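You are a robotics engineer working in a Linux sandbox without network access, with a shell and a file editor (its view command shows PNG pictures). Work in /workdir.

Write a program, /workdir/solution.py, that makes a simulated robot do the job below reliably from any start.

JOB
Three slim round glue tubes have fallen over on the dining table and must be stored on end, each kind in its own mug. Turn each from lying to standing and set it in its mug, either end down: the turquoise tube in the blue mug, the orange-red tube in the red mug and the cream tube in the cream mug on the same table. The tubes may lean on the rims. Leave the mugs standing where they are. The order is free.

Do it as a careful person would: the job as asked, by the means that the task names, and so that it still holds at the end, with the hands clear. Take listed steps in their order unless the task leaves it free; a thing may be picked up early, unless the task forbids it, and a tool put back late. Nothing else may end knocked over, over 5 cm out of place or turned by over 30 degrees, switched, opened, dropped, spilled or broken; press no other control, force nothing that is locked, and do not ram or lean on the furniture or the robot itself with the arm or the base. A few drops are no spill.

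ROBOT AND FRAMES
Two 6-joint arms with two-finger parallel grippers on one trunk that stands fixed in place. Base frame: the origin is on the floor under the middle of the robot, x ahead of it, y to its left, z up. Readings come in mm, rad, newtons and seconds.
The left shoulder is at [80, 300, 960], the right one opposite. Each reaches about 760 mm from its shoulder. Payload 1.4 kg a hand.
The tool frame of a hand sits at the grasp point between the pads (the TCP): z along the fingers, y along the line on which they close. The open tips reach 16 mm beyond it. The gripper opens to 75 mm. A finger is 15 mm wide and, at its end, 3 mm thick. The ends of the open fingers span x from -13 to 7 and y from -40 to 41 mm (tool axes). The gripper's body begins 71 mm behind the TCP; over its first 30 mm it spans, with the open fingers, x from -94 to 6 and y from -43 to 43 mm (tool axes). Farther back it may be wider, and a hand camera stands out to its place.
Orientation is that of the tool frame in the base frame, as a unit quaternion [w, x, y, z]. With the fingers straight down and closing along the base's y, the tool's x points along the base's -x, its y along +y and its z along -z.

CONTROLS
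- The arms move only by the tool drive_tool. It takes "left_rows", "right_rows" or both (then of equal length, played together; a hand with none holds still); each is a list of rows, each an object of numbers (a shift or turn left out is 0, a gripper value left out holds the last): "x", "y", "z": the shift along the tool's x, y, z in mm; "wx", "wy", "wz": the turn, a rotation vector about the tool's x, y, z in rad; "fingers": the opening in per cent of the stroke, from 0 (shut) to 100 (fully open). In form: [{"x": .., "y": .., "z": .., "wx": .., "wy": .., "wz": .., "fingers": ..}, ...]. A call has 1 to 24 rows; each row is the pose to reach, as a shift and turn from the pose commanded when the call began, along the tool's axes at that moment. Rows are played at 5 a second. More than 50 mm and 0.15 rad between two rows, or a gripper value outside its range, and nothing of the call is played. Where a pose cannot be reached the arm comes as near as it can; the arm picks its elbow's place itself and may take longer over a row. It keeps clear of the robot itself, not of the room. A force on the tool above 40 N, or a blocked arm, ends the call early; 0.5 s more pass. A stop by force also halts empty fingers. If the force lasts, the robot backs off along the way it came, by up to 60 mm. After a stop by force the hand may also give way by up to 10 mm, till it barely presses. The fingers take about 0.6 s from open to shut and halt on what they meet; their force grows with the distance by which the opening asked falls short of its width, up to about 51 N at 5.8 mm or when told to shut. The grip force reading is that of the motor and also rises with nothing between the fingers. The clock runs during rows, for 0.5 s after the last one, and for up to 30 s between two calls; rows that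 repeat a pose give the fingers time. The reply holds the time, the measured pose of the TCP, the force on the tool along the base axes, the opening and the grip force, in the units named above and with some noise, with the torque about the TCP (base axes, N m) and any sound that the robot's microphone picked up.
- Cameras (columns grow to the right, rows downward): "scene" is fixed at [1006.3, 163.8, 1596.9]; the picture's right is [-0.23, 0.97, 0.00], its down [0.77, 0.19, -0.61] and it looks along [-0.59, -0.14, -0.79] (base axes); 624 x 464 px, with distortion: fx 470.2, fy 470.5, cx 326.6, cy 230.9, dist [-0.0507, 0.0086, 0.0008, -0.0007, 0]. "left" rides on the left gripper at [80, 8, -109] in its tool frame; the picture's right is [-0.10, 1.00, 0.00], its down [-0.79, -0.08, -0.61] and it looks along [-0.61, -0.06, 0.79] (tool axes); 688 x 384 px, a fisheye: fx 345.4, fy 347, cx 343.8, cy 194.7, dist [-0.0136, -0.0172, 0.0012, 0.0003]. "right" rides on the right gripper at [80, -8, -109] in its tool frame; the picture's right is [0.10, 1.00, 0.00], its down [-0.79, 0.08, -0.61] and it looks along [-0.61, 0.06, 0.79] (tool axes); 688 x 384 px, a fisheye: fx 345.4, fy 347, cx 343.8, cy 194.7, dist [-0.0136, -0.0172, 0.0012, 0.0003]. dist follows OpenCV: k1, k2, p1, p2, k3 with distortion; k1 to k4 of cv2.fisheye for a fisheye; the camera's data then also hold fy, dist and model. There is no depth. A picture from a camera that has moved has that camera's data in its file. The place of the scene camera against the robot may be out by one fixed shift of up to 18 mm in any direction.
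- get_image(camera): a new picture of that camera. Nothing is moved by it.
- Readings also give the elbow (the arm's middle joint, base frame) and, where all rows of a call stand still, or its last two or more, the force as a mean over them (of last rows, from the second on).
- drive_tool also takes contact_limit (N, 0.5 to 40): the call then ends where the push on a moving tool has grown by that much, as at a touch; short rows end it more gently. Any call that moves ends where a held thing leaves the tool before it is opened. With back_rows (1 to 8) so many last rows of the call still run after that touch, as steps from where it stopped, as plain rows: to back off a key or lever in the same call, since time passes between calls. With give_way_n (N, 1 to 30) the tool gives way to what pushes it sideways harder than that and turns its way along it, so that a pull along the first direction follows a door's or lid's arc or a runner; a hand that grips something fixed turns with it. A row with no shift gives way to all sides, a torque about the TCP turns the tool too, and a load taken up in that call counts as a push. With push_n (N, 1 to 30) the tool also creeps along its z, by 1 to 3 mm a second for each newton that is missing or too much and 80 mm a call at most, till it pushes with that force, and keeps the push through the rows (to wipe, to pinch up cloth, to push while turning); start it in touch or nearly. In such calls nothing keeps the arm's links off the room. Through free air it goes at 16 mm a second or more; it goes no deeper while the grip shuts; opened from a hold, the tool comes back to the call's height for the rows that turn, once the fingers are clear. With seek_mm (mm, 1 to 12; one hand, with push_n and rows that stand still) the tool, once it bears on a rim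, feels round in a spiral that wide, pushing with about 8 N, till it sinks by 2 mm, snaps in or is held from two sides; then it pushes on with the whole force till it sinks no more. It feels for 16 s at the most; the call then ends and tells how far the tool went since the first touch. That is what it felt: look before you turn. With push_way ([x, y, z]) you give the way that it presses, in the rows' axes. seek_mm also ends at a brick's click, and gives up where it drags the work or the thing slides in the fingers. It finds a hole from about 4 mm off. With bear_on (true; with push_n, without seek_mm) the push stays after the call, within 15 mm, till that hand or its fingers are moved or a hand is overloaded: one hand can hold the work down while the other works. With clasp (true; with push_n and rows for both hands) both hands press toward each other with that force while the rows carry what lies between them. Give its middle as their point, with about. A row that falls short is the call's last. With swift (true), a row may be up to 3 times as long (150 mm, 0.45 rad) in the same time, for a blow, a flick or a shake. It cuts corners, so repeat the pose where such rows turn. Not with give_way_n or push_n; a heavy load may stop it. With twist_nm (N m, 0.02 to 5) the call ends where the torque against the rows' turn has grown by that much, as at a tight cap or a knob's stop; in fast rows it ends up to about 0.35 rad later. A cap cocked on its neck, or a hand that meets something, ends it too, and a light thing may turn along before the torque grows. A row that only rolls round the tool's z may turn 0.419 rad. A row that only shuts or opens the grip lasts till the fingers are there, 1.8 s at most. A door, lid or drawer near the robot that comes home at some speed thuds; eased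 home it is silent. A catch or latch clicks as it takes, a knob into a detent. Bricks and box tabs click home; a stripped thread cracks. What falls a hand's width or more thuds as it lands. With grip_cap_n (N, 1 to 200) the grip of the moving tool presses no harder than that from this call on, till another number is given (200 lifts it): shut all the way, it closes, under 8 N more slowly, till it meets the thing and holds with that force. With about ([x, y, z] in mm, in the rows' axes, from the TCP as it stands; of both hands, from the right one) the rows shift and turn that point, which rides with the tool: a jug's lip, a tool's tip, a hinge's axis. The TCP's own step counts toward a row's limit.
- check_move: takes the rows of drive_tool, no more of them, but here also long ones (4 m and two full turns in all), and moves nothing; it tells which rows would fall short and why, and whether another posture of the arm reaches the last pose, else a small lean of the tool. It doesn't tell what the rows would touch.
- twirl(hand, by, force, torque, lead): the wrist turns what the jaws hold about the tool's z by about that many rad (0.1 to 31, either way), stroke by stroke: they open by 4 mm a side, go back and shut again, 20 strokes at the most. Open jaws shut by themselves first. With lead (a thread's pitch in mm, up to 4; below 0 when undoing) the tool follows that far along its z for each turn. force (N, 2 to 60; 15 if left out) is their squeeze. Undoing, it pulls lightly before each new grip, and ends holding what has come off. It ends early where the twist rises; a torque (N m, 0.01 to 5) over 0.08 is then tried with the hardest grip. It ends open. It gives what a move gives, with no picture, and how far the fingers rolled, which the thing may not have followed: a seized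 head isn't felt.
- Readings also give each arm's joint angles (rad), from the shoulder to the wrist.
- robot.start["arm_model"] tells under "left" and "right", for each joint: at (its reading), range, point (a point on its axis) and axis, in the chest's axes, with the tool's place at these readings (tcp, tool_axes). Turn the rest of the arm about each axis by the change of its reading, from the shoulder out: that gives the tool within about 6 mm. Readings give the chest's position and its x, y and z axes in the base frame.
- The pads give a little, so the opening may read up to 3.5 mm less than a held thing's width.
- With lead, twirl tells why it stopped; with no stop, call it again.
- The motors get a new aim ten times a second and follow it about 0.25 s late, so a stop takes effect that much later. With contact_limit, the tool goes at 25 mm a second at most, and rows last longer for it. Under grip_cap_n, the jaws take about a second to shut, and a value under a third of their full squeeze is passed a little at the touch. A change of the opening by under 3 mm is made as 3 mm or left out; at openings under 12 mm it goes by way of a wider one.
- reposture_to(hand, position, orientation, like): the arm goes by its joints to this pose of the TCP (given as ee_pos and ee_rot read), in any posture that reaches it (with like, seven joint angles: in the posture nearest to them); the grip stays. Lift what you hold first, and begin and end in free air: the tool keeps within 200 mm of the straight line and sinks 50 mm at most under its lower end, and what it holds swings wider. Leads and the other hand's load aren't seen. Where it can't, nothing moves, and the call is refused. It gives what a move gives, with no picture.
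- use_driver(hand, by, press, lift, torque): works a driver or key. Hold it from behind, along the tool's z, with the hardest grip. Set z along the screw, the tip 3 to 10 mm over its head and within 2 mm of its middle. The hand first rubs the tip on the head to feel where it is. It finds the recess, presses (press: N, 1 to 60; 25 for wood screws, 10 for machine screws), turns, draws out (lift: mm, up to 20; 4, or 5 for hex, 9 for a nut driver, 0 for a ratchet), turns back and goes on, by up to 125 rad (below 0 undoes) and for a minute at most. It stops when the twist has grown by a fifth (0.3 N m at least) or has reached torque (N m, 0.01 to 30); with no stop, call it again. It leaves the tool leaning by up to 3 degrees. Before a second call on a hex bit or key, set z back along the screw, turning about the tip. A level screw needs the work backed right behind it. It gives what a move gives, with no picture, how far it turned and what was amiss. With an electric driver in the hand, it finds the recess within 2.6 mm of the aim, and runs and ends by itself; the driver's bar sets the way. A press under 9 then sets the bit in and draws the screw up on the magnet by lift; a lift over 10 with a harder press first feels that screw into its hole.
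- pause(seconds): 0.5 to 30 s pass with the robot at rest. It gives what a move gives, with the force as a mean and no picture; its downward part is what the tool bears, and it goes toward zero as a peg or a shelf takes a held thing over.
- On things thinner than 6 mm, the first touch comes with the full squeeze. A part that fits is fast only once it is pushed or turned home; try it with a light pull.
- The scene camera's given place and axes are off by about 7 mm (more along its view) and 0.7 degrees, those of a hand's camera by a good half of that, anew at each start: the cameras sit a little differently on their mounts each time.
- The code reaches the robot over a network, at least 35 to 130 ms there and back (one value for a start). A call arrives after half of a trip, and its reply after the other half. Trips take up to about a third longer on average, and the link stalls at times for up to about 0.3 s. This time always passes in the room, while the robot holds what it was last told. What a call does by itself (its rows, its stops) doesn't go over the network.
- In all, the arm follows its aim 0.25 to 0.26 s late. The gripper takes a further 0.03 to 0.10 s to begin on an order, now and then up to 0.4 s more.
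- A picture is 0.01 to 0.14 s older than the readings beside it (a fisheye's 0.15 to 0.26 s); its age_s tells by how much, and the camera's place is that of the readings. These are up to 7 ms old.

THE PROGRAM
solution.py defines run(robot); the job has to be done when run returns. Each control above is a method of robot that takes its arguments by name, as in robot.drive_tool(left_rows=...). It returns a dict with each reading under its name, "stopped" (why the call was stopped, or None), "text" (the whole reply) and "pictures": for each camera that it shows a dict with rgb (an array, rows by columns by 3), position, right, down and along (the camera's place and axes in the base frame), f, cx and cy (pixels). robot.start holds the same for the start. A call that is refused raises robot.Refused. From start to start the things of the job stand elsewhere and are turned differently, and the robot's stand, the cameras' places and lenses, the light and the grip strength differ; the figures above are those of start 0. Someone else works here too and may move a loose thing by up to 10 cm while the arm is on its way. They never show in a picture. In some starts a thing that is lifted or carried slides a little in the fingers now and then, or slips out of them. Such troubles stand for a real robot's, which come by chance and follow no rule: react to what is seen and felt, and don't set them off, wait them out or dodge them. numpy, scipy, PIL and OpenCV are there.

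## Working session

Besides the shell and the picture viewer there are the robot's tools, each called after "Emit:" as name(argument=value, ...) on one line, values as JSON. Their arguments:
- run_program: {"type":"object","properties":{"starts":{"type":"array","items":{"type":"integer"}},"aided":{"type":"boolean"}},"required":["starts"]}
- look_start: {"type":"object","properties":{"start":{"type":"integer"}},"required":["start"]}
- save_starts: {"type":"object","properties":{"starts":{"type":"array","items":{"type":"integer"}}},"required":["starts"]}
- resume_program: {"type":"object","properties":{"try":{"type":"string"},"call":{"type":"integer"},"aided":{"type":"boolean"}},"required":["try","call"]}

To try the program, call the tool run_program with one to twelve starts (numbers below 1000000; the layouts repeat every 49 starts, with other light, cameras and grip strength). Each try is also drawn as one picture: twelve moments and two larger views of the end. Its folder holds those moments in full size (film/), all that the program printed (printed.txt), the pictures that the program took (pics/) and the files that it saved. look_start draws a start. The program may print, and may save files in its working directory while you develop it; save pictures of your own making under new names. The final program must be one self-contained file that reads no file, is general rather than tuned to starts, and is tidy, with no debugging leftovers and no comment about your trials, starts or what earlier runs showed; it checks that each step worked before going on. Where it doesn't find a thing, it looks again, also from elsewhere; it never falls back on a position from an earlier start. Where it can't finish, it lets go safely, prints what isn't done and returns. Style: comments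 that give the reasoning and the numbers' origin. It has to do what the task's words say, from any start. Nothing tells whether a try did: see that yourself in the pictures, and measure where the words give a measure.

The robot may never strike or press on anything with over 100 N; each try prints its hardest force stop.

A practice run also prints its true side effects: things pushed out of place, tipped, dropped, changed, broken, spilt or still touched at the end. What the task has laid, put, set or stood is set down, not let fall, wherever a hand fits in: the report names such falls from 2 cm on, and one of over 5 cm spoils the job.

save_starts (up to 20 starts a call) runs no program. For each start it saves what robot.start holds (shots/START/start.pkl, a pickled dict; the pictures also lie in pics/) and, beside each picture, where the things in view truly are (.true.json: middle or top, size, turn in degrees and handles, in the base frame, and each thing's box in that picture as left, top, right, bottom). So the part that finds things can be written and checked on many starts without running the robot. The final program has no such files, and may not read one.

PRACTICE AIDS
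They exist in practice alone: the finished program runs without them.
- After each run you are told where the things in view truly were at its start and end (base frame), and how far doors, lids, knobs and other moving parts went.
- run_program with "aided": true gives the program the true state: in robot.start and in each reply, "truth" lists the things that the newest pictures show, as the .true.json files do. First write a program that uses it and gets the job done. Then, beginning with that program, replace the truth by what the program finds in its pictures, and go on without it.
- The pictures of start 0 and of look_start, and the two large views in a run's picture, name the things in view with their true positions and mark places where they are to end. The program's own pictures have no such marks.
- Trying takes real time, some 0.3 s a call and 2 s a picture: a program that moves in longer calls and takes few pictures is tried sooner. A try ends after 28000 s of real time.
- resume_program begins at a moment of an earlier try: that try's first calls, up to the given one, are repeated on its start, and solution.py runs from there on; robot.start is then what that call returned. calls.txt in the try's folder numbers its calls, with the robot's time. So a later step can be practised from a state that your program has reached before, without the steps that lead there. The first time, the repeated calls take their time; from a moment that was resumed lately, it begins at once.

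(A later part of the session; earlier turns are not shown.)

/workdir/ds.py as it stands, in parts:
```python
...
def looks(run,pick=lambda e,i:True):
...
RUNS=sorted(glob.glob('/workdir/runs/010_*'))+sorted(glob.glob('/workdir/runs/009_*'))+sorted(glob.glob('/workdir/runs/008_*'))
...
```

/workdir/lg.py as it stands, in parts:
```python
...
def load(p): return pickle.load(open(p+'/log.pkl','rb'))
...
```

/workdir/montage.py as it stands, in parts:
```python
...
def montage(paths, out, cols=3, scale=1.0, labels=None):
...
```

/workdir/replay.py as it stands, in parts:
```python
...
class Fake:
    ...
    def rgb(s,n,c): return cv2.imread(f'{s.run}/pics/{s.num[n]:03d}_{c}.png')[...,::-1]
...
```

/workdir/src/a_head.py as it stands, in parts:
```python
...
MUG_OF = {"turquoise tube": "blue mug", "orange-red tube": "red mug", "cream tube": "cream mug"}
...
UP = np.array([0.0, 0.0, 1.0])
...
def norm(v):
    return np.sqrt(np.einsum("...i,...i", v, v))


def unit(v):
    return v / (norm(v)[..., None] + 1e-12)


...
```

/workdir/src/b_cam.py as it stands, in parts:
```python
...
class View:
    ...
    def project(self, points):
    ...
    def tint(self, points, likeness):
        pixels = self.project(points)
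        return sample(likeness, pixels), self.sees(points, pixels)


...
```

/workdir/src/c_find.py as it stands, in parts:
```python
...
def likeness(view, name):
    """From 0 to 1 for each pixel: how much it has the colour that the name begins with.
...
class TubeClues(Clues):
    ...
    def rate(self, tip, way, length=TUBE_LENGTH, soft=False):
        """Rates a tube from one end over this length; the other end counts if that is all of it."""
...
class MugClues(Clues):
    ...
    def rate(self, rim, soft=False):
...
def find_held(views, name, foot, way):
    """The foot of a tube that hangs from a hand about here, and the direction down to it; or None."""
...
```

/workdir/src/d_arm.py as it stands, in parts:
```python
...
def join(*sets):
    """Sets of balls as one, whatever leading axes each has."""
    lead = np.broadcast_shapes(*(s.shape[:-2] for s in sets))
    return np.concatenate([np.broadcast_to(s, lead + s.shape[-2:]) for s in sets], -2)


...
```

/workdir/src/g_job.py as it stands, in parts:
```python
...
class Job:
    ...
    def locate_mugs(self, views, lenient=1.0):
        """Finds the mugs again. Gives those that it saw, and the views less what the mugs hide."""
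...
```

Emit:
run_program(starts=[15,16,19,20,22,23,24,25,26,27], aided=true)

```text
start 15: the program ran to its end; ended at 584 s after 343 calls; force stops 0; side effects: none; picture: runs/013_start15/film.png
truly, at the start (base frame, mm): glue tube middle [275.0, -170.0, 774.0], turned -90.0 degrees; mug middle [537.0, -113.0, 807.0], turned -135.0 degrees; glue tube middle [245.0, -50.0, 774.0], turned -90.0 degrees; mug middle [417.0, 161.0, 807.0], turned 148.0 degrees; glue tube middle [425.0, -250.0, 774.0], turned -90.0 degrees; mug middle [682.0, -135.0, 807.0], turned 178.0 degrees; mobile phone middle [410.0, 320.0, 765.0], turned -140.0 degrees
truly, at the end (base frame, mm): glue tube middle [554.0, -99.0, 841.0], turned -40.0 degrees; mug middle [537.0, -113.0, 807.0], turned -135.0 degrees; glue tube middle [437.0, 152.0, 841.0], turned -142.0 degrees; mug middle [417.0, 161.0, 807.0], turned 148.0 degrees; glue tube middle [706.0, -134.0, 841.0], turned 159.0 degrees; mug middle [682.0, -135.0, 807.0], turned 178.0 degrees; mobile phone middle [410.0, 320.0, 765.0], turned -140.0 degrees
truly, parts that move: remote control channel button slides from 0 (shut) to 3 (open) mm: -0 at the start, -0 to -0 on the way, -0 at the end; remote control power button slides from 0 (shut) to 3 (open) mm: -0 at the start, -0 to -0 on the way, -0 at the end
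 [survey +4]
take #27 r crea a10 424,-246  td+3 | stand #44 Trouble: the cream tube can't be made out over its mug.
 | lay #58 430,-250  td-2
take #81 r crea a15 438,-248  td+1 | stand #99 Trouble: the cream tube can't be made out over its mug.
 | lay #113 438,-246  td+0
take #135 r crea a15 436,-248  td+1  STOP 152 stopped in row 4 (right hand): the held thing left the tool; the comma 0.7 Trouble: the tube has left the right hand.

take #163 r crea a15 433,-254  td+1 | stand #181  [sight +1] e4 [sight +1] e3  td+1 [survey +2]
take #234 r turq a15 274,-167  td+4 | stand #250  e1 e2  td+0 [survey +3]
take #297 l oran a15 245,-48  td+3 | stand #314  e5 e3  td-3
end #343 t584 cpu 176

start 16: the program ran to its end; ended at 232 s after 173 calls; force stops 0; side effects: none; picture: runs/013_start16/film.png
truly, at the start (base frame, mm): glue tube middle [325.0, -120.0, 774.0], turned -90.0 degrees; mug middle [587.0, -59.0, 807.0], turned -103.0 degrees; glue tube middle [295.0, 0.0, 774.0], turned -90.0 degrees; mug middle [518.0, 148.0, 807.0], turned 34.0 degrees; glue tube middle [475.0, -200.0, 774.0], turned -90.0 degrees; mug middle [747.0, -224.0, 807.0], turned -48.0 degrees; mobile phone middle [460.0, 370.0, 765.0], turned -140.0 degrees
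truly, at the end (base frame, mm): glue tube middle [595.0, -42.0, 841.0], turned -63.0 degrees; mug middle [587.0, -59.0, 807.0], turned -103.0 degrees; glue tube middle [509.0, 138.0, 841.0], turned -121.0 degrees; mug middle [518.0, 148.0, 807.0], turned 34.0 degrees; glue tube middle [735.0, -207.0, 841.0], turned -166.0 degrees; mug middle [747.0, -224.0, 807.0], turned -48.0 degrees; mobile phone middle [460.0, 370.0, 765.0], turned -140.0 degrees
truly, parts that move: remote control channel button slides from 0 (shut) to 3 (open) mm: -0 at the start, -0 to -0 on the way, -0 at the end; remote control power button slides from 0 (shut) to 3 (open) mm: -0 at the start, -0 to -0 on the way, -0 at the end

take #8 r crea a0 471,-202Trouble: the cream tube is not where it was.

take #27 r crea a5 446,-269  td-2 | stand #44  e1 e2  td-3
take #76 r turq a15 322,-120  td-1 | stand #91  e3 e2  td-1
take #125 l oran a15 292,1  td+1 | stand #142  e3 e2  td-2
end #173 t231 cpu 51

start 19: the program ran to its end; ended at 200 s after 159 calls; force stops 0; side effects: none; picture: runs/013_start19/film.png
truly, at the start (base frame, mm): glue tube middle [325.0, -120.0, 774.0], turned -90.0 degrees; mug middle [573.0, -29.0, 807.0], turned 115.0 degrees; glue tube middle [295.0, 0.0, 774.0], turned -90.0 degrees; mug middle [445.0, 144.0, 807.0], turned 111.0 degrees; glue tube middle [475.0, -200.0, 774.0], turned -90.0 degrees; mug middle [736.0, -222.0, 807.0], turned -22.0 degrees; mobile phone middle [460.0, 370.0, 765.0], turned -140.0 degrees
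truly, at the end (base frame, mm): glue tube middle [584.0, -46.0, 841.0], turned -36.0 degrees; mug middle [573.0, -29.0, 807.0], turned 115.0 degrees; glue tube middle [457.0, 124.0, 841.0], turned -155.0 degrees; mug middle [445.0, 144.0, 807.0], turned 111.0 degrees; glue tube middle [725.0, -216.0, 841.0], turned -55.0 degrees; mug middle [736.0, -222.0, 807.0], turned -22.0 degrees; mobile phone middle [460.0, 370.0, 765.0], turned -140.0 degrees
truly, parts that move: remote control channel button slides from 0 (shut) to 3 (open) mm: -0 at the start, -0 to -0 on the way, -0 at the end; remote control power button slides from 0 (shut) to 3 (open) mm: -0 at the start, -0 to -0 on the way, -0 at the end

take #8 r crea a0 476,-200  td-1 | stand #25  e2 e1  td-6
take #61 r turq a15 326,-121  td-0 | stand #76  e4 e3  td-2
take #108 l oran a15 295,-1  td+1 | stand #125  e3 e3 e3  td-2
end #159 t200 cpu 44

start 20: the program ran to its end; ended at 325 s after 234 calls; force stops 0; side effects: none; picture: runs/013_start20/film.png
truly, at the start (base frame, mm): glue tube middle [375.0, -170.0, 774.0], turned -90.0 degrees; mug middle [637.0, -40.0, 807.0], turned -22.0 degrees; glue tube middle [345.0, -50.0, 774.0], turned -90.0 degrees; mug middle [516.0, 95.0, 807.0], turned 177.0 degrees; glue tube middle [525.0, -250.0, 774.0], turned -90.0 degrees; mug middle [799.0, -259.0, 807.0], turned 25.0 degrees; mobile phone middle [510.0, 320.0, 765.0], turned -140.0 degrees
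truly, at the end (base frame, mm): glue tube middle [624.0, -33.0, 841.0], turned -65.0 degrees; mug middle [637.0, -40.0, 807.0], turned -22.0 degrees; glue tube middle [536.0, 97.0, 841.0], turned 37.0 degrees; mug middle [516.0, 95.0, 807.0], turned 177.0 degrees; glue tube middle [789.0, -267.0, 841.0], turned -96.0 degrees; mug middle [799.0, -259.0, 807.0], turned 25.0 degrees; mobile phone middle [510.0, 320.0, 765.0], turned -140.0 degrees
truly, parts that move: remote control channel button slides from 0 (shut) to 3 (open) mm: -0 at the start, -0 to -0 on the way, -0 at the end; remote control power button slides from 0 (shut) to 3 (open) mm: -0 at the start, -0 to -0 on the way, -0 at the end

take #6 r crea a-10 529,-249  td-1 | lay #21 430,-250  td-1
take #43 r crea a5 440,-249  td+1 | stand #59  e1 e1  td-5
take #91 r turq a15 380,-170  td+3 | stand #108  e3 e3  td-2
take #140 r oran a10 348,-50Trouble: the orange-red tube is not where it was.

take #157 r oran a0 412,-104  td-0  STOP 173 stopped in row 5 (right hand): the held thing left the tool; the comma 0.0 Trouble: the tube has left the right hand.

take #183 r oran a0 404,-110  td+0 | stand #198  e1 e1  td-3 [survey +1]
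end #234 t325 cpu 75

start 22: the program ran to its end; ended at 323 s after 225 calls; force stops 0; side effects: none; picture: runs/013_start22/film.png
truly, at the start (base frame, mm): glue tube middle [325.0, -170.0, 774.0], turned -90.0 degrees; mug middle [571.0, -47.0, 807.0], turned 17.0 degrees; glue tube middle [295.0, -50.0, 774.0], turned -90.0 degrees; mug middle [482.0, 123.0, 807.0], turned 25.0 degrees; glue tube middle [475.0, -250.0, 774.0], turned -90.0 degrees; mug middle [764.0, -182.0, 807.0], turned 178.0 degrees; mobile phone middle [460.0, 320.0, 765.0], turned -140.0 degrees
truly, at the end (base frame, mm): glue tube middle [556.0, -52.0, 841.0], turned -55.0 degrees; mug middle [571.0, -47.0, 807.0], turned 17.0 degrees; glue tube middle [462.0, 112.0, 841.0], turned -169.0 degrees; mug middle [482.0, 123.0, 807.0], turned 25.0 degrees; glue tube middle [787.0, -186.0, 841.0], turned 128.0 degrees; mug middle [764.0, -182.0, 807.0], turned 178.0 degrees; mobile phone middle [460.0, 320.0, 765.0], turned -140.0 degrees
truly, parts that move: remote control channel button slides from 0 (shut) to 3 (open) mm: -0 at the start, -0 to -0 on the way, -0 at the end; remote control power button slides from 0 (shut) to 3 (open) mm: -0 at the start, -0 to -0 on the way, -0 at the end

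take #6 r crea a0 477,-248Trouble: the cream tube is not where it was.

take #21 r crea a-10 518,-308  td-1 | lay #37 510,-290  td-1
take #58 r crea a10 509,-283  td-4 | stand #75  e2 e3 e1  td-3 [survey +2]
take #130 r turq a15 328,-169  td+5 | stand #147  e3 e3  td-1
take #178 l oran a5 297,-50  td+1 | stand #195  e1 e1  td-6
end #225 t322 cpu 84

start 23: the program ran to its end; ended at 308 s after 215 calls; force stops 0; side effects: none; picture: runs/013_start23/film.png
truly, at the start (base frame, mm): glue tube middle [375.0, -170.0, 774.0], turned -90.0 degrees; mug middle [615.0, -104.0, 807.0], turned 154.0 degrees; glue tube middle [345.0, -50.0, 774.0], turned -90.0 degrees; mug middle [477.0, 159.0, 807.0], turned 80.0 degrees; glue tube middle [525.0, -250.0, 774.0], turned -90.0 degrees; mug middle [771.0, -228.0, 807.0], turned -111.0 degrees; mobile phone middle [510.0, 320.0, 765.0], turned -140.0 degrees
truly, at the end (base frame, mm): glue tube middle [638.0, -111.0, 841.0], turned -78.0 degrees; mug middle [615.0, -104.0, 807.0], turned 154.0 degrees; glue tube middle [476.0, 141.0, 841.0], turned -44.0 degrees; mug middle [477.0, 159.0, 807.0], turned 80.0 degrees; glue tube middle [780.0, -210.0, 841.0], turned -89.0 degrees; mug middle [771.0, -228.0, 807.0], turned -111.0 degrees; mobile phone middle [510.0, 320.0, 765.0], turned -140.0 degrees
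truly, parts that move: remote control channel button slides from 0 (shut) to 3 (open) mm: -0 at the start, -0 to -0 on the way, -0 at the end; remote control power button slides from 0 (shut) to 3 (open) mm: -0 at the start, -0 to -0 on the way, -0 at the end

take #6 r crea a-10 522,-256  td-1 | lay #22 490,-150  td-1
take #43 r crea a0 486,-150Trouble: the cream tube is not where it was.

take #64 r crea a0 486,-149  td-1 | stand #81  e5 e1  td-4
take #114 r turq a15 373,-174  td+3 | stand #130  e3 e2  td-3
take #164 r oran a10 343,-53  td+3 | stand #180  [sight +1] e3 e5  td-1
end #215 t308 cpu 72

start 24: the program ran to its end; ended at 321 s after 242 calls; force stops 0; side effects: none; picture: runs/013_start24/film.png
truly, at the start (base frame, mm): glue tube middle [375.0, -170.0, 774.0], turned -90.0 degrees; mug middle [598.0, -95.0, 807.0], turned 167.0 degrees; glue tube middle [345.0, -50.0, 774.0], turned -90.0 degrees; mug middle [527.0, 118.0, 807.0], turned 27.0 degrees; glue tube middle [525.0, -250.0, 774.0], turned -90.0 degrees; mug middle [782.0, -141.0, 807.0], turned -98.0 degrees; mobile phone middle [510.0, 320.0, 765.0], turned -140.0 degrees
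truly, at the end (base frame, mm): glue tube middle [620.0, -99.0, 841.0], turned -61.0 degrees; mug middle [598.0, -95.0, 807.0], turned 167.0 degrees; glue tube middle [512.0, 112.0, 841.0], turned -94.0 degrees; mug middle [527.0, 118.0, 807.0], turned 27.0 degrees; glue tube middle [792.0, -119.0, 841.0], turned 144.0 degrees; mug middle [782.0, -141.0, 807.0], turned -98.0 degrees; mobile phone middle [510.0, 320.0, 765.0], turned -140.0 degrees
truly, parts that move: remote control channel button slides from 0 (shut) to 3 (open) mm: -0 at the start, -0 to -0 on the way, -0 at the end; remote control power button slides from 0 (shut) to 3 (open) mm: -0 at the start, -0 to -0 on the way, -0 at the end

take #6 r crea a-10 521,-251  td-2 | lay #22 530,-250  td+0
take #43 r crea a5 538,-248  td-3 | stand #60  e1 e3  td+1
take #93 r turq a15 372,-170  td+5 | stand #110  e3 e4  td-2
take #142 r oran a10 343,-50  td+4  STOP 157 stopped in row 4 (right hand): the held thing left the tool; the comma 0.0 Trouble: the tube has left the right hand.
  REACH 159 n: row 2 (row 2: joint 4 at its end (1 is at the shoulder); short by 8
take #168 r oran a5 361,-56  td+2  STOP 184 stopped in row 4 (right hand): the held thing left the tool; the comma 3.8 Trouble: the tube has left the right hand.

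take #194 r oran a5 355,-36  td+3 | stand #210  e4 e3  td-6
end #242 t320 cpu 66

start 25: the program ran to its end; ended at 379 s after 263 calls; force stops 0; side effects: none; picture: runs/013_start25/film.png
truly, at the start (base frame, mm): glue tube middle [275.0, -120.0, 774.0], turned -90.0 degrees; mug middle [550.0, 7.0, 807.0], turned 122.0 degrees; glue tube middle [245.0, 0.0, 774.0], turned -90.0 degrees; mug middle [374.0, 192.0, 807.0], turned -141.0 degrees; glue tube middle [425.0, -200.0, 774.0], turned -90.0 degrees; mug middle [769.0, -129.0, 807.0], turned -2.0 degrees; mobile phone middle [410.0, 370.0, 765.0], turned -140.0 degrees
truly, at the end (base frame, mm): glue tube middle [563.0, -7.0, 841.0], turned -64.0 degrees; mug middle [550.0, 7.0, 807.0], turned 122.0 degrees; glue tube middle [393.0, 205.0, 841.0], turned -50.0 degrees; mug middle [374.0, 192.0, 807.0], turned -141.0 degrees; glue tube middle [753.0, -123.0, 841.0], turned 166.0 degrees; mug middle [769.0, -129.0, 807.0], turned -2.0 degrees; mobile phone middle [410.0, 370.0, 765.0], turned -140.0 degrees
truly, parts that move: remote control channel button slides from 0 (shut) to 3 (open) mm: -0 at the start, -0 to -0 on the way, -0 at the end; remote control power button slides from 0 (shut) to 3 (open) mm: -0 at the start, -0 to -0 on the way, -0 at the end

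take #8 r crea a5 422,-196  td-1 | stand #25  e18 e3Trouble: the cream tube can't be made out over its mug.
 | lay #51 424,-197  STOP 53 stopped in row 11 (right hand): the held thing left the tool; the comm 0.0 Trouble: the tube has left the right hand.

take #60 r crea a-20 581,-181  td+1 | lay #76 570,-190  td+1
take #97 r crea a15 571,-189  td+1 | stand #115  e16 [sight +1] e1 e7 [sight +1] e6  td-8
take #169 r turq a15 274,-117  td-0 | stand #184  e2 [sight +1] e2  td-1
take #219 l oran a15 244,2  td+0 | stand #234  e2 e1  td-1
end #263 t378 cpu 92

start 26: the program ran to its end; ended at 835 s after 531 calls; force stops 0; side effects: none; picture: runs/013_start26/film.png
truly, at the start (base frame, mm): glue tube middle [275.0, -70.0, 774.0], turned -90.0 degrees; mug middle [500.0, -12.0, 807.0], turned 134.0 degrees; glue tube middle [245.0, 50.0, 774.0], turned -90.0 degrees; mug middle [412.0, 214.0, 807.0], turned -7.0 degrees; glue tube middle [425.0, -150.0, 774.0], turned -90.0 degrees; mug middle [705.0, -168.0, 807.0], turned -74.0 degrees; mobile phone middle [410.0, 420.0, 765.0], turned -140.0 degrees
truly, at the end (base frame, mm): glue tube middle [520.0, -18.0, 841.0], turned -54.0 degrees; mug middle [500.0, -12.0, 807.0], turned 133.0 degrees; glue tube middle [400.0, 213.0, 841.0], turned -165.0 degrees; mug middle [412.0, 214.0, 807.0], turned -7.0 degrees; glue tube middle [617.0, -131.0, 774.0], turned 36.0 degrees; mug middle [705.0, -168.0, 807.0], turned -74.0 degrees; mobile phone middle [410.0, 420.0, 765.0], turned -140.0 degrees
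truly, parts that move: remote control channel button slides from 0 (shut) to 3 (open) mm: -0 at the start, -0 to -0 on the way, -0 at the end; remote control power button slides from 0 (shut) to 3 (open) mm: -0 at the start, -0 to -0 on the way, -0 at the end

take #6 r crea a-20 426,-150  td-6 | lay #22 430,-190  td-1
take #42 r crea a5 430,-195  td+3 | stand #60 Trouble: the cream tube can't be made out over its mug.
 | lay #75 429,-196  td-1 [BAD cream tube 13 #94]
take #96 r crea a5 431,-201  td+4 | stand #113 Trouble: the cream tube can't be made out over its mug.
 | lay #128 430,-190  td-6
take #152 r crea a15 443,-184  td+4 | stand #170 Trouble: the cream tube can't be made out over its mug.
 | lay #185 443,-185  td-1
take #209 r crea a15 450,-180  td+4 | stand #227 Trouble: the cream tube can't be made out over its mug.
 | lay #242 450,-190  td-6
take #267 r crea a15 454,-186  td+5 | stand #285 Trouble: the cream tube can't be made out over its mug.
 | lay #300 455,-187  td+0
take #322 r crea a15 458,-179  td+5 | stand #340 Trouble: the cream tube can't be made out over its mug.
 | lay #355 459,-180  td-2
take #378 r crea a15 465,-176  td+5  STOP 396 stopped in row 6 (right hand): the held thing left the tool; the comma 9.2 Trouble: the tube has left the right hand.

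take #407 r turq a15 278,-71  td+6Trouble: the tube has left the right hand.

take #433 r turq a15 272,-54  td+5 | stand #450  e5 e2  td-3 [survey +1]
take #486 l oran a10 249,48  td+2 | stand #502  e3 e3  td-4Not done: the cream tube was not seen to stand in the cream mug.

end #531 t835 cpu 235

start 27: the program ran to its end; ended at 300 s after 219 calls; force stops 0; side effects: none; picture: runs/013_start27/film.png
truly, at the start (base frame, mm): glue tube middle [375.0, -120.0, 774.0], turned -90.0 degrees; mug middle [624.0, 27.0, 807.0], turned -61.0 degrees; glue tube middle [345.0, 0.0, 774.0], turned -90.0 degrees; mug middle [502.0, 191.0, 807.0], turned 125.0 degrees; glue tube middle [525.0, -200.0, 774.0], turned -90.0 degrees; mug middle [784.0, -117.0, 807.0], turned -65.0 degrees; mobile phone middle [510.0, 370.0, 765.0], turned -140.0 degrees
truly, at the end (base frame, mm): glue tube middle [620.0, 42.0, 841.0], turned 81.0 degrees; mug middle [624.0, 27.0, 807.0], turned -61.0 degrees; glue tube middle [517.0, 174.0, 841.0], turned -30.0 degrees; mug middle [502.0, 191.0, 807.0], turned 125.0 degrees; glue tube middle [782.0, -99.0, 841.0], turned 113.0 degrees; mug middle [784.0, -117.0, 807.0], turned -65.0 degrees; mobile phone middle [510.0, 370.0, 765.0], turned -140.0 degrees
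truly, parts that move: remote control channel button slides from 0 (shut) to 3 (open) mm: -0 at the start, -0 to -0 on the way, -0 at the end; remote control power button slides from 0 (shut) to 3 (open) mm: -0 at the start, -0 to -0 on the way, -0 at the end

take #6 r crea a-10 524,-202  td+1 | lay #22 530,-210  td+1
take #43 r crea a10 528,-214  td+4 | stand #60  e1 e2  td-6
take #96 r turq a10 376,-122  td-3  STOP 112 stopped in row 5 (right hand): the held thing left the tool; the comma 7.6 Trouble: the tube has left the right hand.

take #122 r turq a5 422,-158  td-2 | stand #138  e6 e5  td-2
take #172 l oran a0 345,-3  td+1 | stand #189  e3 e0  td-3
end #219 t300 cpu 66
```

```bash
cd /workdir && cat ds.py t4.py; cat montage.py; ls runs/013_start26 runs/013_start26/pics | head -30
```

```text
"""Offline data set: logged looks with registered camera poses cached."""
from replay import *
import sys
import replay
COUNTS=[]; _mp=replay.match_pattern
def mp(*a):
    m=_mp(*a); COUNTS.append((a[3],len(m))); return m
replay.match_pattern=mp
def cached(run):
    f=run+'/reg.pkl'
    if os.path.exists(f): return pickle.load(open(f,'rb'))
    r=Fake(run); job=Job(r); out=[]
    for e in r.D['log']:
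        del COUNTS[:]; hands=restore(job,r,e); vs=job.eyes.look(hands)
        out.append(dict(counts=list(COUNTS),poses=[(v.place,v.axes,v.white) for v in vs],hands=[(h.offset.copy(),h.skew.copy()) for h in job.hands]))
    o=dict(looks=out,scene_change=job.eyes.scene_change); pickle.dump(o,open(f,'wb')); return o
def looks(run,pick=lambda e,i:True):
    C=cached(run); r=Fake(run); job=Job(r); job.eyes.scene_change=C['scene_change']
    for i,(e,c) in enumerate(zip(r.D['log'],C['looks'])):
        if not e['true'] or not pick(e,i): continue
        hands=restore(job,r,e)
        vs=[job.eyes.from_hand(h) for h in hands]+[job.eyes.from_scene()]
        for v,(p,a,w) in zip(vs,c['poses']): v.place,v.axes=p,a; v.develop(w)
        for h,(o,k) in zip(job.hands,c['hands']): h.offset,h.skew=o,k
        yield i,e,job,vs
RUNS=sorted(glob.glob('/workdir/runs/010_*'))+sorted(glob.glob('/workdir/runs/009_*'))+sorted(glob.glob('/workdir/runs/008_*'))
if __name__=='__main__':
    for run in RUNS[int(sys.argv[1])::2]:
        try: print(run,len(cached(run)['looks']),flush=True)
        except Exception as x: print(run,'fail',repr(x))
from ds import *
from viz import *
from montage import montage
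run='runs/'+sys.argv[1]; ims=[]
for i,e,job,vs in looks(run,lambda e,i:str(i) in sys.argv[2:]):
    T=e['true']
    for v in vs:
        im=np.clip(v.rgb[...,::-1]*(0.55+0.45*(v.depth[...,None]>4000)),0,255).astype(np.uint8).copy()
        for n in T:
            P=tube_pts(v,*T[n]) if n in TN else mug_pts(T[n])
            for p in v.project(P): cv2.circle(im,(int(p[0]),int(p[1])),1,(255,0,255),-1)
        ims.append(im)
montage(ims,'v/a.png',cols=3)
import sys, cv2, numpy as np
def montage(paths, out, cols=3, scale=1.0, labels=None):
    ims=[cv2.imread(p) if isinstance(p,str) else p for p in paths]
    h=max(i.shape[0] for i in ims); w=max(i.shape[1] for i in ims)
    rows=(len(ims)+cols-1)//cols
    M=np.zeros((rows*h,cols*w,3),np.uint8)
    for k,i in enumerate(ims):
        i=i.copy()
        if labels: cv2.putText(i,str(labels[k]),(5,20),0,0.7,(0,255,255),2)
        M[k//cols*h:k//cols*h+i.shape[0],k%cols*w:k%cols*w+i.shape[1]]=i
    if scale!=1: M=cv2.resize(M,None,fx=scale,fy=scale,interpolation=cv2.INTER_AREA)
    cv2.imwrite(out,M)
runs/013_start26:
calls.txt
film
film.png
log.pkl
pics
printed.txt
solution.py

runs/013_start26/pics:
000_left.json
000_left.png
000_right.json
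000_right.png
000_scene.json
000_scene.png
005_left.json
005_left.png
006_right.json
006_right.png
007_scene.json
007_scene.png
011_right.json
011_right.png
012_scene.json
012_scene.png
016_right.json
016_right.png
017_scene.json
017_scene.png
```

```bash
cd /workdir && cat t9.py; cat t3.py; cat ev.py
```

```text
from ds import *
import time
out=[]
def ang(a,b,per): return np.degrees((a-b+per/2)%per-per/2)
for run in RUNS[int(sys.argv[1])::2]:
    for i,e,job,vs in looks(run,lambda e,i:'survey' not in e['tag'] or i==0):
        T=e['true']; name=e['name']
        def rec(kind,name,val,err,false,t,extra=0): out.append(dict(run=run[14:],i=i,kind=kind,name=name,val=val,err=err,false=false,t=t,extra=extra))
        def mug(kind,mn,reach):
            c=T[mn]; t=time.time(); p,val=find_mug(vs,mn,c,reach); t=time.time()-t
            ws=[copy.copy(v) for v in vs]
            for w in ws: w.hide_balls(np.r_[c[:2],820][None]+40*unit(w.place-np.r_[c[:2],820]),np.array([60.]))
            rec(kind,mn,val,norm(p-c[:2]),find_mug(ws,mn,c,reach)[1],t); return p
        if i==0:
            for mn in MN: mug('mug0',mn,2000)
        elif 'take' in e['tag']:
            mug('mugtake',MUG_OF[name],130)
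            for v in vs:
                for m in MN: v.hide_mug(T[m])
            c,u=T[name]; 
            if norm(c[:2]-e['tubes'][name][:2])>15: rec('moved',name,0,0,find_lying(vs,name,e['tubes'][name],20)[1],0); continue
            for kind,ws in (('take2',vs),('take1',vs[:1])):
                t=time.time(); p,val=find_lying(ws,name,c,25); rec(kind,name,val,norm(p[:2]-c[:2]),0,time.time()-t,abs(ang(p[2],np.arctan2(u[1],u[0]),np.pi)))
        elif 'sight_load' in e['tag'] and run[14:17]=='010':
            h=[h for h in job.hands if h.load][0]; p,a=h.pose; way=a@h.load[1]; foot=p+a@h.load[0]+75*way; c,u=T[name]; u=u*np.sign(u@way); tf=c+75*u
            seat=tf[2]<820; m=mug('mugseat' if seat else 'mughov',MUG_OF[name],130)
            if seat: continue
            for v in vs: v.hide_mug(m)
            t=time.time(); (f,w),val=find_held(vs,name,foot,way); t=time.time()-t
            rec('held',name,val,norm((f-tf)[:2]-m+T[MUG_OF[name]][:2]),0,t,np.degrees(norm(w-u))); rec('heldz',name,val,abs(f-tf)[2],0,t)
pickle.dump(out,open(f'ev{sys.argv[1]}.pkl','wb'))
from ds import *
import time
out=[]
def ang(a,b,per): return np.degrees((a-b+per/2)%per-per/2)
for run in RUNS[int(sys.argv[1])::2]:
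    sv=[i for i,e in enumerate(pickle.load(open(run+'/log.pkl','rb'))['log']) if 'survey' in e['tag']]
    for i,e,job,vs in looks(run,lambda e,i:i in (sv[0],sv[len(sv)//2],sv[-1])):
        T=e['true']; M={}
        def rec(kind,name,val,err,false,t,extra=0): out.append(dict(run=run[14:],i=i,kind=kind,name=name,val=val,err=err,false=false,t=t,extra=extra))
        for tn,name in MUG_OF.items():
            c=T[name]; t=time.time(); p,val=find_mug(vs,name); t=time.time()-t; M[name]=p
            ws=[copy.copy(v) for v in vs]
            for w in ws: w.hide_balls(np.r_[c[:2],820][None]+40*unit(w.place-np.r_[c[:2],820]),np.array([60.]))
            rec('mug' if T[tn][0][2]<780 else 'mugfull',name,val,norm(p-c[:2]),find_mug(ws,name)[1],t)
            t=time.time(); h=find_handle(vs,name,p); rec('handle',name,float(np.isfinite(h)),0 if np.isnan(h) else abs(ang(h,c[2],2*np.pi)),0,time.time()-t)
        for v in vs:
            for m in MN: v.hide_mug(M[m])
        for name in TN:
            c,u=T[name]; t=time.time(); p,val=find_standing(vs,name,M[MUG_OF[name]]); t=time.time()-t
            if c[2]>780:
                rec('stand',name,val,norm(p[0]-(c+75*u*np.sign(u[2]))),0,t); b=tube_balls((p[0]+75*p[1],p[1]))
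                for v in vs: v.hide_balls(b[:,:3],b[:,3]+4)
            else: rec('nostand',name,0,0,val,t)
        for name in TN:
            c,u=T[name]; t=time.time(); p,val=find_lying(vs,name); t=time.time()-t
            if c[2]<780: rec('lie',name,val,norm(p[:2]-c[:2]),0,t,abs(ang(p[2],np.arctan2(u[1],u[0]),np.pi)))
            else: rec('nolie',name,0,0,val,t)
pickle.dump(out,open(f'ev{sys.argv[1]}.pkl','wb'))
import pickle,numpy as np
np.set_printoptions(precision=2,suppress=True,linewidth=200)
F=pickle.load(open('ev0.pkl','rb'))+pickle.load(open('ev1.pkl','rb'))
for k in sorted({(f['kind'],f['name']) for f in F}):
    G=[f for f in F if (f['kind'],f['name'])==k]; g=lambda a,q:np.percentile([f[a] for f in G],q); w=lambda a,s:(lambda f:f"{f['run']}:{f['i']}")(max(G,key=lambda f:s*f[a]))
    o=f'{k[0]:8}{k[1][:6]:7}{len(G):3} t{g("t",50):.1f}'
    if g('val',100): o+=f' val{g("val",[0,10,50])} {w("val",-1)} err{g("err",[50,90,100]).round()} {w("err",1)}'
    if g('false',100): o+=f' false{g("false",[50,90,100])} {w("false",1)}'
    if g('extra',100): o+=f' x{g("extra",[50,90,100]).round(1)}'
    if k[0]=='handle': o+=' %.2f'%np.mean([f['val'] for f in G])
    print(o)
```

```bash
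cd /workdir && export OMP_NUM_THREADS=1 OPENBLAS_NUM_THREADS=1; sed -i "s#^RUNS=.*#RUNS=sorted(glob.glob('/workdir/runs/013_*'))+sorted(glob.glob('/workdir/runs/011_*'))+sorted(glob.glob('/workdir/runs/010_*'))#" ds.py; (python ds.py 0 > /dev/null &); python ds.py 1 >/dev/null; sleep 15; python - <<'EOF'
from ds import *
for s in (26,15,25):
    L=pickle.load(open(f'runs/013_start{s}/log.pkl','rb'))['log']
    print(s,[(i,e['n']) for i,e in enumerate(L) if 'sight_load' in e['tag'] and e['name']=='cream tube'][:12])
EOF
```

```text
26 [(7, 65), (8, 70), (9, 74), (14, 118), (15, 123), (16, 127), (21, 175), (22, 180), (23, 184), (28, 232), (29, 237), (30, 241)]
15 [(7, 49), (8, 53), (9, 57), (14, 104), (15, 108), (16, 112), (24, 186), (25, 190), (26, 194), (27, 198)]
25 [(3, 30), (4, 35), (5, 41), (6, 46), (7, 50), (15, 121), (16, 126), (17, 131), (18, 137), (19, 143), (20, 147)]
```

```bash
cd /workdir && export OMP_NUM_THREADS=1 OPENBLAS_NUM_THREADS=1; cat > t_crop.py <<'EOF'
from ds import *
from viz import *
from montage import montage
# usage: t_crop.py RUN:i,i,i ...   crops about the named tube
ims=[];lab=[]
for arg in sys.argv[1:]:
    run,idx=arg.split(':'); idx=[int(x) for x in idx.split(',')]
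    for i,e,job,vs in looks('runs/'+run,lambda e,i:i in idx):
        T=e['true']; name=e['name']; c,u=T[name]
        h=[h for h in job.hands if h.load]
        if h: p,a=h[0].pose; u=u*np.sign(u@(a@h[0].load[1])); 
        for v in vs:
            px=v.project(c-30*UP); R=int(np.clip(130*v.focal[0]/norm(c-v.place),40,150))
            im=np.clip(v.rgb[...,::-1]*(0.6+0.4*(v.depth[...,None]>norm(c-v.place))),0,255).astype(np.uint8)
            M=np.array([[160/R,0,160-px[0]*160/R],[0,160/R,160-px[1]*160/R]]); o=cv2.warpAffine(im,M,(320,320),flags=cv2.INTER_CUBIC)
            for q in v.project(c+np.array([-75,75])[:,None]*u): cv2.circle(o,tuple((M@np.r_[q,1]).astype(int).tolist()),2,(255,0,255),-1)
            s,seen=TubeClues(v,name).rate((c+75*u)[None],-u[None],100)
            ims.append(o); lab.append(f'{run[9:]}:{i} {s[0]:.2f} {seen[0]:.1f}')
montage(ims,'v/a.png',cols=6,labels=lab)
EOF
python t_crop.py 013_start26:7,8,9 013_start15:7,8,9 013_start25:3,5,6
```

```text
(no output)
```

View /workdir/v/a.png

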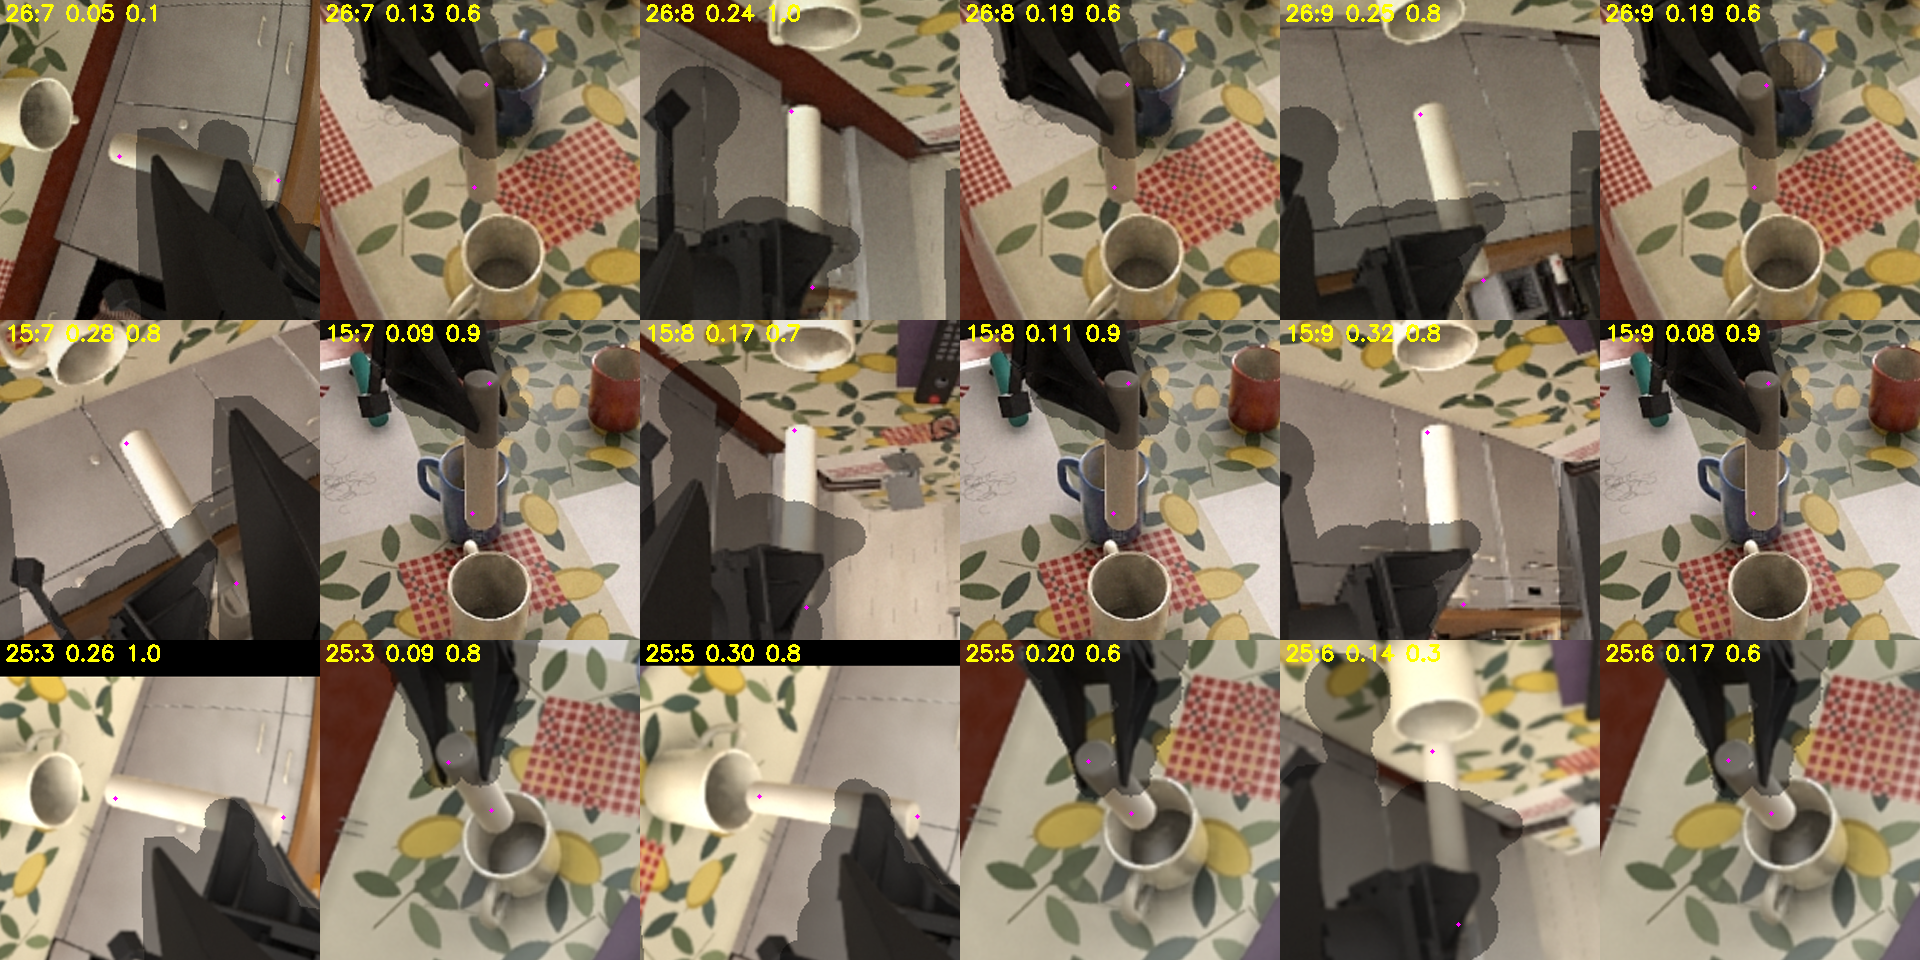

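```bash
cd /workdir && export OMP_NUM_THREADS=1 OPENBLAS_NUM_THREADS=1; cat > t_held.py <<'EOF'
from ds import *
import replay
W=[]; _w=replay.witnessed
def w(clues,tip,way,length):
    W[:]=[clues,tip,way,length]; return _w(clues,tip,way,length)
replay.witnessed=w
def go(run,only=None,verbose=True):
    views=[]; last=None; out=[]
    for i,e,job,vs in looks(run,lambda e,i:'sight_load' in e['tag'] and (only is None or e['name']==only)):
        h=[h for h in job.hands if h.load][0]; name=e['name']; T=e['true']
        p,a=h.pose; way=a@h.load[1]; foot=p+a@h.load[0]+75*way
        again=last is not None and last[0]==i-1 and norm(last[1]-h.q)<0.01
        views=(views[:-1] if again else [])+vs; last=(i,h.q.copy())
        job.mugs=dict(e['mugs']); seen,past=job.locate_mugs(views)
        f=find_held(past,name,foot,way); clues,tip,up,L=W
        c,u=T[name]; m=MUG_OF[name]; d=np.r_[job.mugs[m][:2]-T[m][:2],0]
        err=tip+75*up-c-d
        R=np.array([np.ravel(k.rate(tip[None],up[None],L)) for k in clues]); rays=np.array([unit(tip-k.view.place) for k in clues])
        ang=np.degrees(np.arccos(np.clip(rays@rays.T,-1,1)))
        out.append((run,i,name,f is not None,m in seen,norm(err)))
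        if verbose or f is None or m not in seen or norm(err)>9:
            print(run[-11:],i,name[:4],'ok' if f else 'NO','mug' if m in seen else 'NOMUG','err',err.round(),' '.join(f'{s:.2f}/{v:.1f}' for s,v in R),'ang',ang[np.triu_indices(len(ang),1)].round(),'prior',(foot-tip).round(),flush=True)
    return out
if __name__=='__main__':
    for s in sys.argv[1:]: go('runs/'+s,'cream tube')
EOF
(python t_held.py 013_start26 > o1.txt 2>&1 &) ; python t_held.py 013_start15 013_start25; sleep 10; cat o1.txt
```

```text
013_start15 7 crea NO mug err [-0.  0. -1.] 0.52/0.9 0.11/0.8 ang [97.] prior [ 11.  14. -10.]
013_start15 8 crea NO mug err [ 0.  1. -1.] 0.52/0.9 0.24/0.7 0.13/0.8 ang [ 35.  97. 104.] prior [ 10.  15. -12.]
013_start15 9 crea NO mug err [ 0.  2. -0.] 0.51/0.9 0.25/0.7 0.49/0.9 0.11/0.8 ang [ 35.  18.  97.  17. 104. 101.] prior [ 10.  14. -12.]
013_start15 14 crea NO mug err [-1.  3.  1.] 0.53/0.9 0.15/0.8 ang [99.] prior [  9.   4. -13.]
013_start15 16 crea NO mug err [-2.  5. -2.] 0.46/0.9 0.21/0.8 ang [101.] prior [  5.   9. -11.]
013_start15 24 crea NO mug err [-1.  3.  0.] 0.48/0.9 0.21/0.9 ang [102.] prior [ -9.  -2. -13.]
013_start15 27 crea NO mug err [-2.  4.  5.] 0.43/1.0 0.13/0.9 ang [92.] prior [ 1. -2. -4.]
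013_start25 3 crea ok mug err [-5. 13. 10.] 0.43/1.0 0.40/0.9 ang [47.] prior [  5. -15.  -5.]
013_start25 4 crea ok mug err [0. 3. 1.] 0.51/0.9 0.37/0.8 ang [41.] prior [-3.  9. 10.]
013_start25 5 crea NO mug err [-2.  3. -0.] 0.50/0.9 0.28/0.6 ang [41.] prior [-1.  7.  3.]
013_start25 6 crea NO mug err [-3.  7. -0.] 0.48/0.9 0.16/0.4 0.27/0.6 ang [35. 41. 67.] prior [0. 5. 2.]
013_start25 7 crea NO mug err [-3.  3. -3.] 0.49/0.9 0.13/0.4 0.41/1.0 0.28/0.6 ang [35. 20. 41. 19. 66. 59.] prior [1. 6. 7.]
013_start25 15 crea ok mug err [-5. 12.  9.] 0.51/1.0 0.39/1.0 ang [46.] prior [ 10. -22.   2.]
013_start25 16 crea ok mug err [-1.  1.  1.] 0.51/0.9 0.33/0.7 ang [42.] prior [-4. 10.  6.]
013_start25 17 crea ok mug err [-0. -1.  1.] 0.51/0.9 0.25/0.5 0.33/0.7 ang [35. 42. 65.] prior [-3. 11.  7.]
013_start25 18 crea ok mug err [ 5. -4. -4.] 0.44/1.0 0.36/0.8 ang [64.] prior [-5.  9.  6.]
013_start25 19 crea ok mug err [ 0. -0. -5.] 0.47/1.0 0.38/0.5 ang [65.] prior [ 6. -3.  1.]
013_start25 20 crea ok mug err [ 0. -1. -6.] 0.46/1.0 0.44/1.0 0.35/0.5 ang [29. 66. 55.] prior [ 5. -3.  1.]
013_start26 7 crea NO mug err [ -4.  -2. -13.] 0.15/0.3 0.27/0.7 ang [73.] prior [23.  9. -4.]
013_start26 8 crea NO mug err [-7.  7.  4.] 0.11/0.2 0.40/1.0 0.06/0.3 ang [39. 75. 94.] prior [ 25.   3. -19.]
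013_start26 9 crea NO mug err [-2.  5.  0.] 0.07/0.2 0.37/1.0 0.43/0.9 0.09/0.5 ang [38. 22. 75. 20. 93. 92.] prior [ 21.   6. -15.]
013_start26 14 crea NO mug err [  8.  -6. -13.] 0.33/0.6 0.23/0.7 ang [74.] prior [13.  5. -3.]
013_start26 15 crea NO mug err [ 0. -0. -2.] 0.24/0.4 0.46/1.0 0.12/0.5 ang [37. 75. 93.] prior [ 17.  -4. -13.]
013_start26 16 crea NO mug err [-2.  4. -1.] 0.25/0.4 0.43/1.0 0.50/0.9 0.10/0.4 ang [37. 22. 75. 20. 93. 92.] prior [ 22.  -6. -14.]
013_start26 21 crea NO mug err [  9.  -8. -19.] 0.17/0.5 0.21/1.0 ang [75.] prior [ 6.  9. -2.]
013_start26 22 crea NO mug err [-5.  5.  2.] 0.04/0.1 0.50/1.0 0.12/0.5 ang [40. 78. 94.] prior [ 16.   4. -22.]
013_start26 23 crea NO mug err [-1.  2. -0.] 0.05/0.1 0.49/1.0 0.40/0.8 0.15/0.5 ang [39. 22. 77. 20. 94. 93.] prior [ 11.   6. -19.]
013_start26 28 crea NO mug err [  3.  -6. -17.] 0.17/0.3 0.22/0.9 ang [75.] prior [12.  7. -3.]
013_start26 29 crea NO mug err [-2.  7.  2.] 0.07/0.2 0.45/1.0 0.05/0.4 ang [40. 77. 94.] prior [ 20.  -1. -23.]
013_start26 30 crea NO mug err [-3.  7.  3.] 0.06/0.2 0.45/1.0 0.36/0.8 0.04/0.4 ang [40. 22. 77. 20. 94. 92.] prior [ 18.  -0. -23.]
013_start26 35 crea NO mug err [  5.  -7. -11.] 0.08/0.2 0.27/0.9 ang [76.] prior [11.  7. -8.]
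013_start26 36 crea NO mug err [  6.  -6. -13.] 0.10/0.3 0.32/0.5 0.23/0.9 ang [39. 76. 73.] prior [ 8.  7. -6.]
013_start26 37 crea NO mug err [ 7. -3.  0.] 0.16/0.3 0.22/0.5 0.43/1.0 0.17/0.8 ang [39. 25. 78. 27. 74. 93.] prior [  2.   9. -19.]
013_start26 42 crea NO mug err [ 10. -10.   7.] 0.01/0.0 0.28/0.8 ang [78.] prior [ 13.  18. -26.]
013_start26 43 crea NO mug err [-5.  4.  4.] 0.08/0.2 0.45/1.0 0.09/0.4 ang [40. 77. 94.] prior [ 23.   4. -23.]
013_start26 44 crea NO mug err [-2.  2. -1.] 0.07/0.2 0.44/1.0 0.45/0.8 0.15/0.5 ang [39. 22. 76. 20. 93. 92.] prior [ 14.  11. -19.]
```

```bash
cd /workdir && export OMP_NUM_THREADS=1 OPENBLAS_NUM_THREADS=1; cat > t_col.py <<'EOF'
from ds import *
for run in RUNS[int(sys.argv[1])::2]:
    A={'s':[],'h':[]}
    for i,e,job,vs in looks(run,lambda e,i:'sight_load' in e['tag'] and e['name']=='cream tube' and i<20):
        h=[h for h in job.hands if h.load][0]; T=e['true']; c,u=T['cream tube']; p,a=h.pose; u=u*np.sign(u@(a@h.load[1]))
        d=np.mean([e['mugs'][m][:2]-T[m][:2] for m in MN],0); c=c+np.r_[d,0]
        for k,v in zip('hs',vs):
            side=unit(np.cross(u,c-v.place)); P=np.concatenate([c+np.linspace(-15,62,8)[:,None]*u+s*side for s in (-7,0,7)])
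            col,seen=v.tint(P,v.colour); lk=v.tint(P,likeness(v,'cream').astype(np.float32))[0]
            A[k]+=list(np.c_[col,lk][seen])
    print(run[-11:],' | '.join(k+' '+' '.join('%5.2f'%x for x in np.percentile(A[k],[15,50,85],0).T[:3].ravel())+' L%.2f'%np.mean(A[k],0)[3] for k in 'sh' if len(A[k])),flush=True)
EOF
(python t_col.py 0 > o1.txt 2>&1 &) ; python t_col.py 1; sleep 3; cat o1.txt
```

```text
013_start16 s -0.27 -0.10  0.29  0.00  0.04  0.06 -0.00  0.06  0.10 L0.81 | h -0.03  0.35  0.47 -0.02  0.00  0.03 -0.03 -0.00  0.04 L0.74
013_start20 s -0.46 -0.40 -0.33  0.06  0.08  0.09  0.14  0.15  0.16 L0.63 | h -0.19  0.16  0.22 -0.09 -0.03  0.04  0.01  0.03  0.04 L0.63
013_start23 s -0.32 -0.20  0.14  0.00  0.04  0.07 -0.00  0.06  0.09 L0.76 | h -0.02  0.30  0.44 -0.09 -0.01  0.03 -0.04 -0.01  0.02 L0.58
013_start25 s -0.56 -0.48 -0.20  0.05  0.08  0.10  0.08  0.12  0.17 L0.63 | h -0.10  0.04  0.08 -0.03  0.01  0.04  0.05  0.06  0.07 L0.89
013_start27 s -0.54 -0.51 -0.39  0.05  0.07  0.07  0.12  0.15  0.16 L0.72 | h  0.04  0.30  0.34 -0.05 -0.03  0.02 -0.05  0.00  0.05 L0.79
011_start33 s -0.48 -0.27  0.04  0.03  0.06  0.09  0.03  0.08  0.12 L0.78 | h -0.34  0.27  0.31 -0.02  0.00  0.05 -0.01  0.00  0.02 L0.69
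/011_start8 s -0.29  0.01  0.35 -0.01  0.04  0.10  0.03  0.08  0.13 L0.73 | h  0.07  0.34  0.39 -0.01  0.00  0.03  0.03  0.04  0.07 L0.76
010_start14 s -0.64 -0.27 -0.03  0.02  0.04  0.07  0.04  0.07  0.12 L0.78 | h -0.51  0.03  0.12  0.01  0.02  0.03  0.03  0.04  0.07 L0.87
/010_start2 s -0.47 -0.10  0.18  0.02  0.04  0.07  0.04  0.09  0.12 L0.78 | h -0.66  0.22  0.39 -0.02  0.01  0.04  0.01  0.05  0.08 L0.72
010_start33 
010_start46 s -0.34 -0.14  0.08  0.01  0.05  0.06 -0.01  0.04  0.09 L0.79 | h -0.07  0.19  0.32 -0.01  0.01  0.03 -0.03  0.00  0.03 L0.75
/010_start6 s -1.31 -1.13 -0.43  0.04  0.06  0.08  0.08  0.10  0.13 L0.29 | h -0.06  0.11  0.16 -0.08 -0.01  0.03  0.00  0.03  0.06 L0.70
013_start15 s -0.66 -0.63 -0.59  0.09  0.10  0.12  0.14  0.15  0.17 L0.34 | h  0.04  0.21  0.24 -0.05 -0.03  0.02 -0.03 -0.00  0.05 L0.85
013_start19 s -1.14 -0.09  0.10  0.01  0.03  0.58  0.01  0.02  0.22 L0.62 | h -0.21  0.00  0.16 -0.01 -0.00  0.01 -0.03  0.00  0.02 L0.69
013_start22 s -0.45 -0.40 -0.25  0.03  0.05  0.07  0.08  0.12  0.14 L0.86 | h -0.22  0.13  0.22 -0.07 -0.01  0.01 -0.01  0.01  0.04 L0.72
013_start24 s -0.13  0.09  0.22 -0.04  0.00  0.04 -0.00  0.04  0.09 L0.73 | h -0.17  0.19  0.26 -0.06 -0.03  0.03 -0.02  0.01  0.04 L0.71
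013_start26 s -0.62 -0.56 -0.48  0.03  0.08  0.10  0.13  0.15  0.16 L0.53 | h -0.26  0.18  0.26 -0.03 -0.01  0.03 -0.01  0.02  0.04 L0.73
011_start13 s -0.57 -0.36 -0.14  0.04  0.08  0.13  0.05  0.11  0.14 L0.61 | h -0.09  0.12  0.16 -0.04 -0.02  0.02 -0.04 -0.00  0.04 L0.74
/011_start7 s -0.49 -0.37 -0.19  0.04  0.07  0.09  0.04  0.09  0.13 L0.75 | h -0.20  0.02  0.09  0.02  0.03  0.05  0.03  0.03  0.05 L0.90
010_start13 
010_start18 s -0.88 -0.37 -0.12  0.04  0.06  0.09  0.05  0.09  0.13 L0.68 | h -0.02  0.23  0.31 -0.01  0.01  0.03 -0.02  0.02  0.04 L0.77
010_start21 s -0.34 -0.06  0.21  0.01  0.02  0.05  0.01  0.04  0.08 L0.84 | h -0.20  0.22  0.29 -0.02  0.01  0.03 -0.01  0.02  0.05 L0.86
010_start34 s -0.97 -0.53 -0.30  0.04  0.05  0.06  0.08  0.09  0.11 L0.65 | h -0.42  0.18  0.29 -0.03 -0.00  0.03 -0.04 -0.01  0.02 L0.55
010_start47 s -0.91 -0.22 -0.00  0.03  0.05  0.06  0.05  0.10  0.13 L0.72 | h -0.40  0.11  0.32 -0.05  0.00  0.04 -0.02  0.03  0.08 L0.68
```

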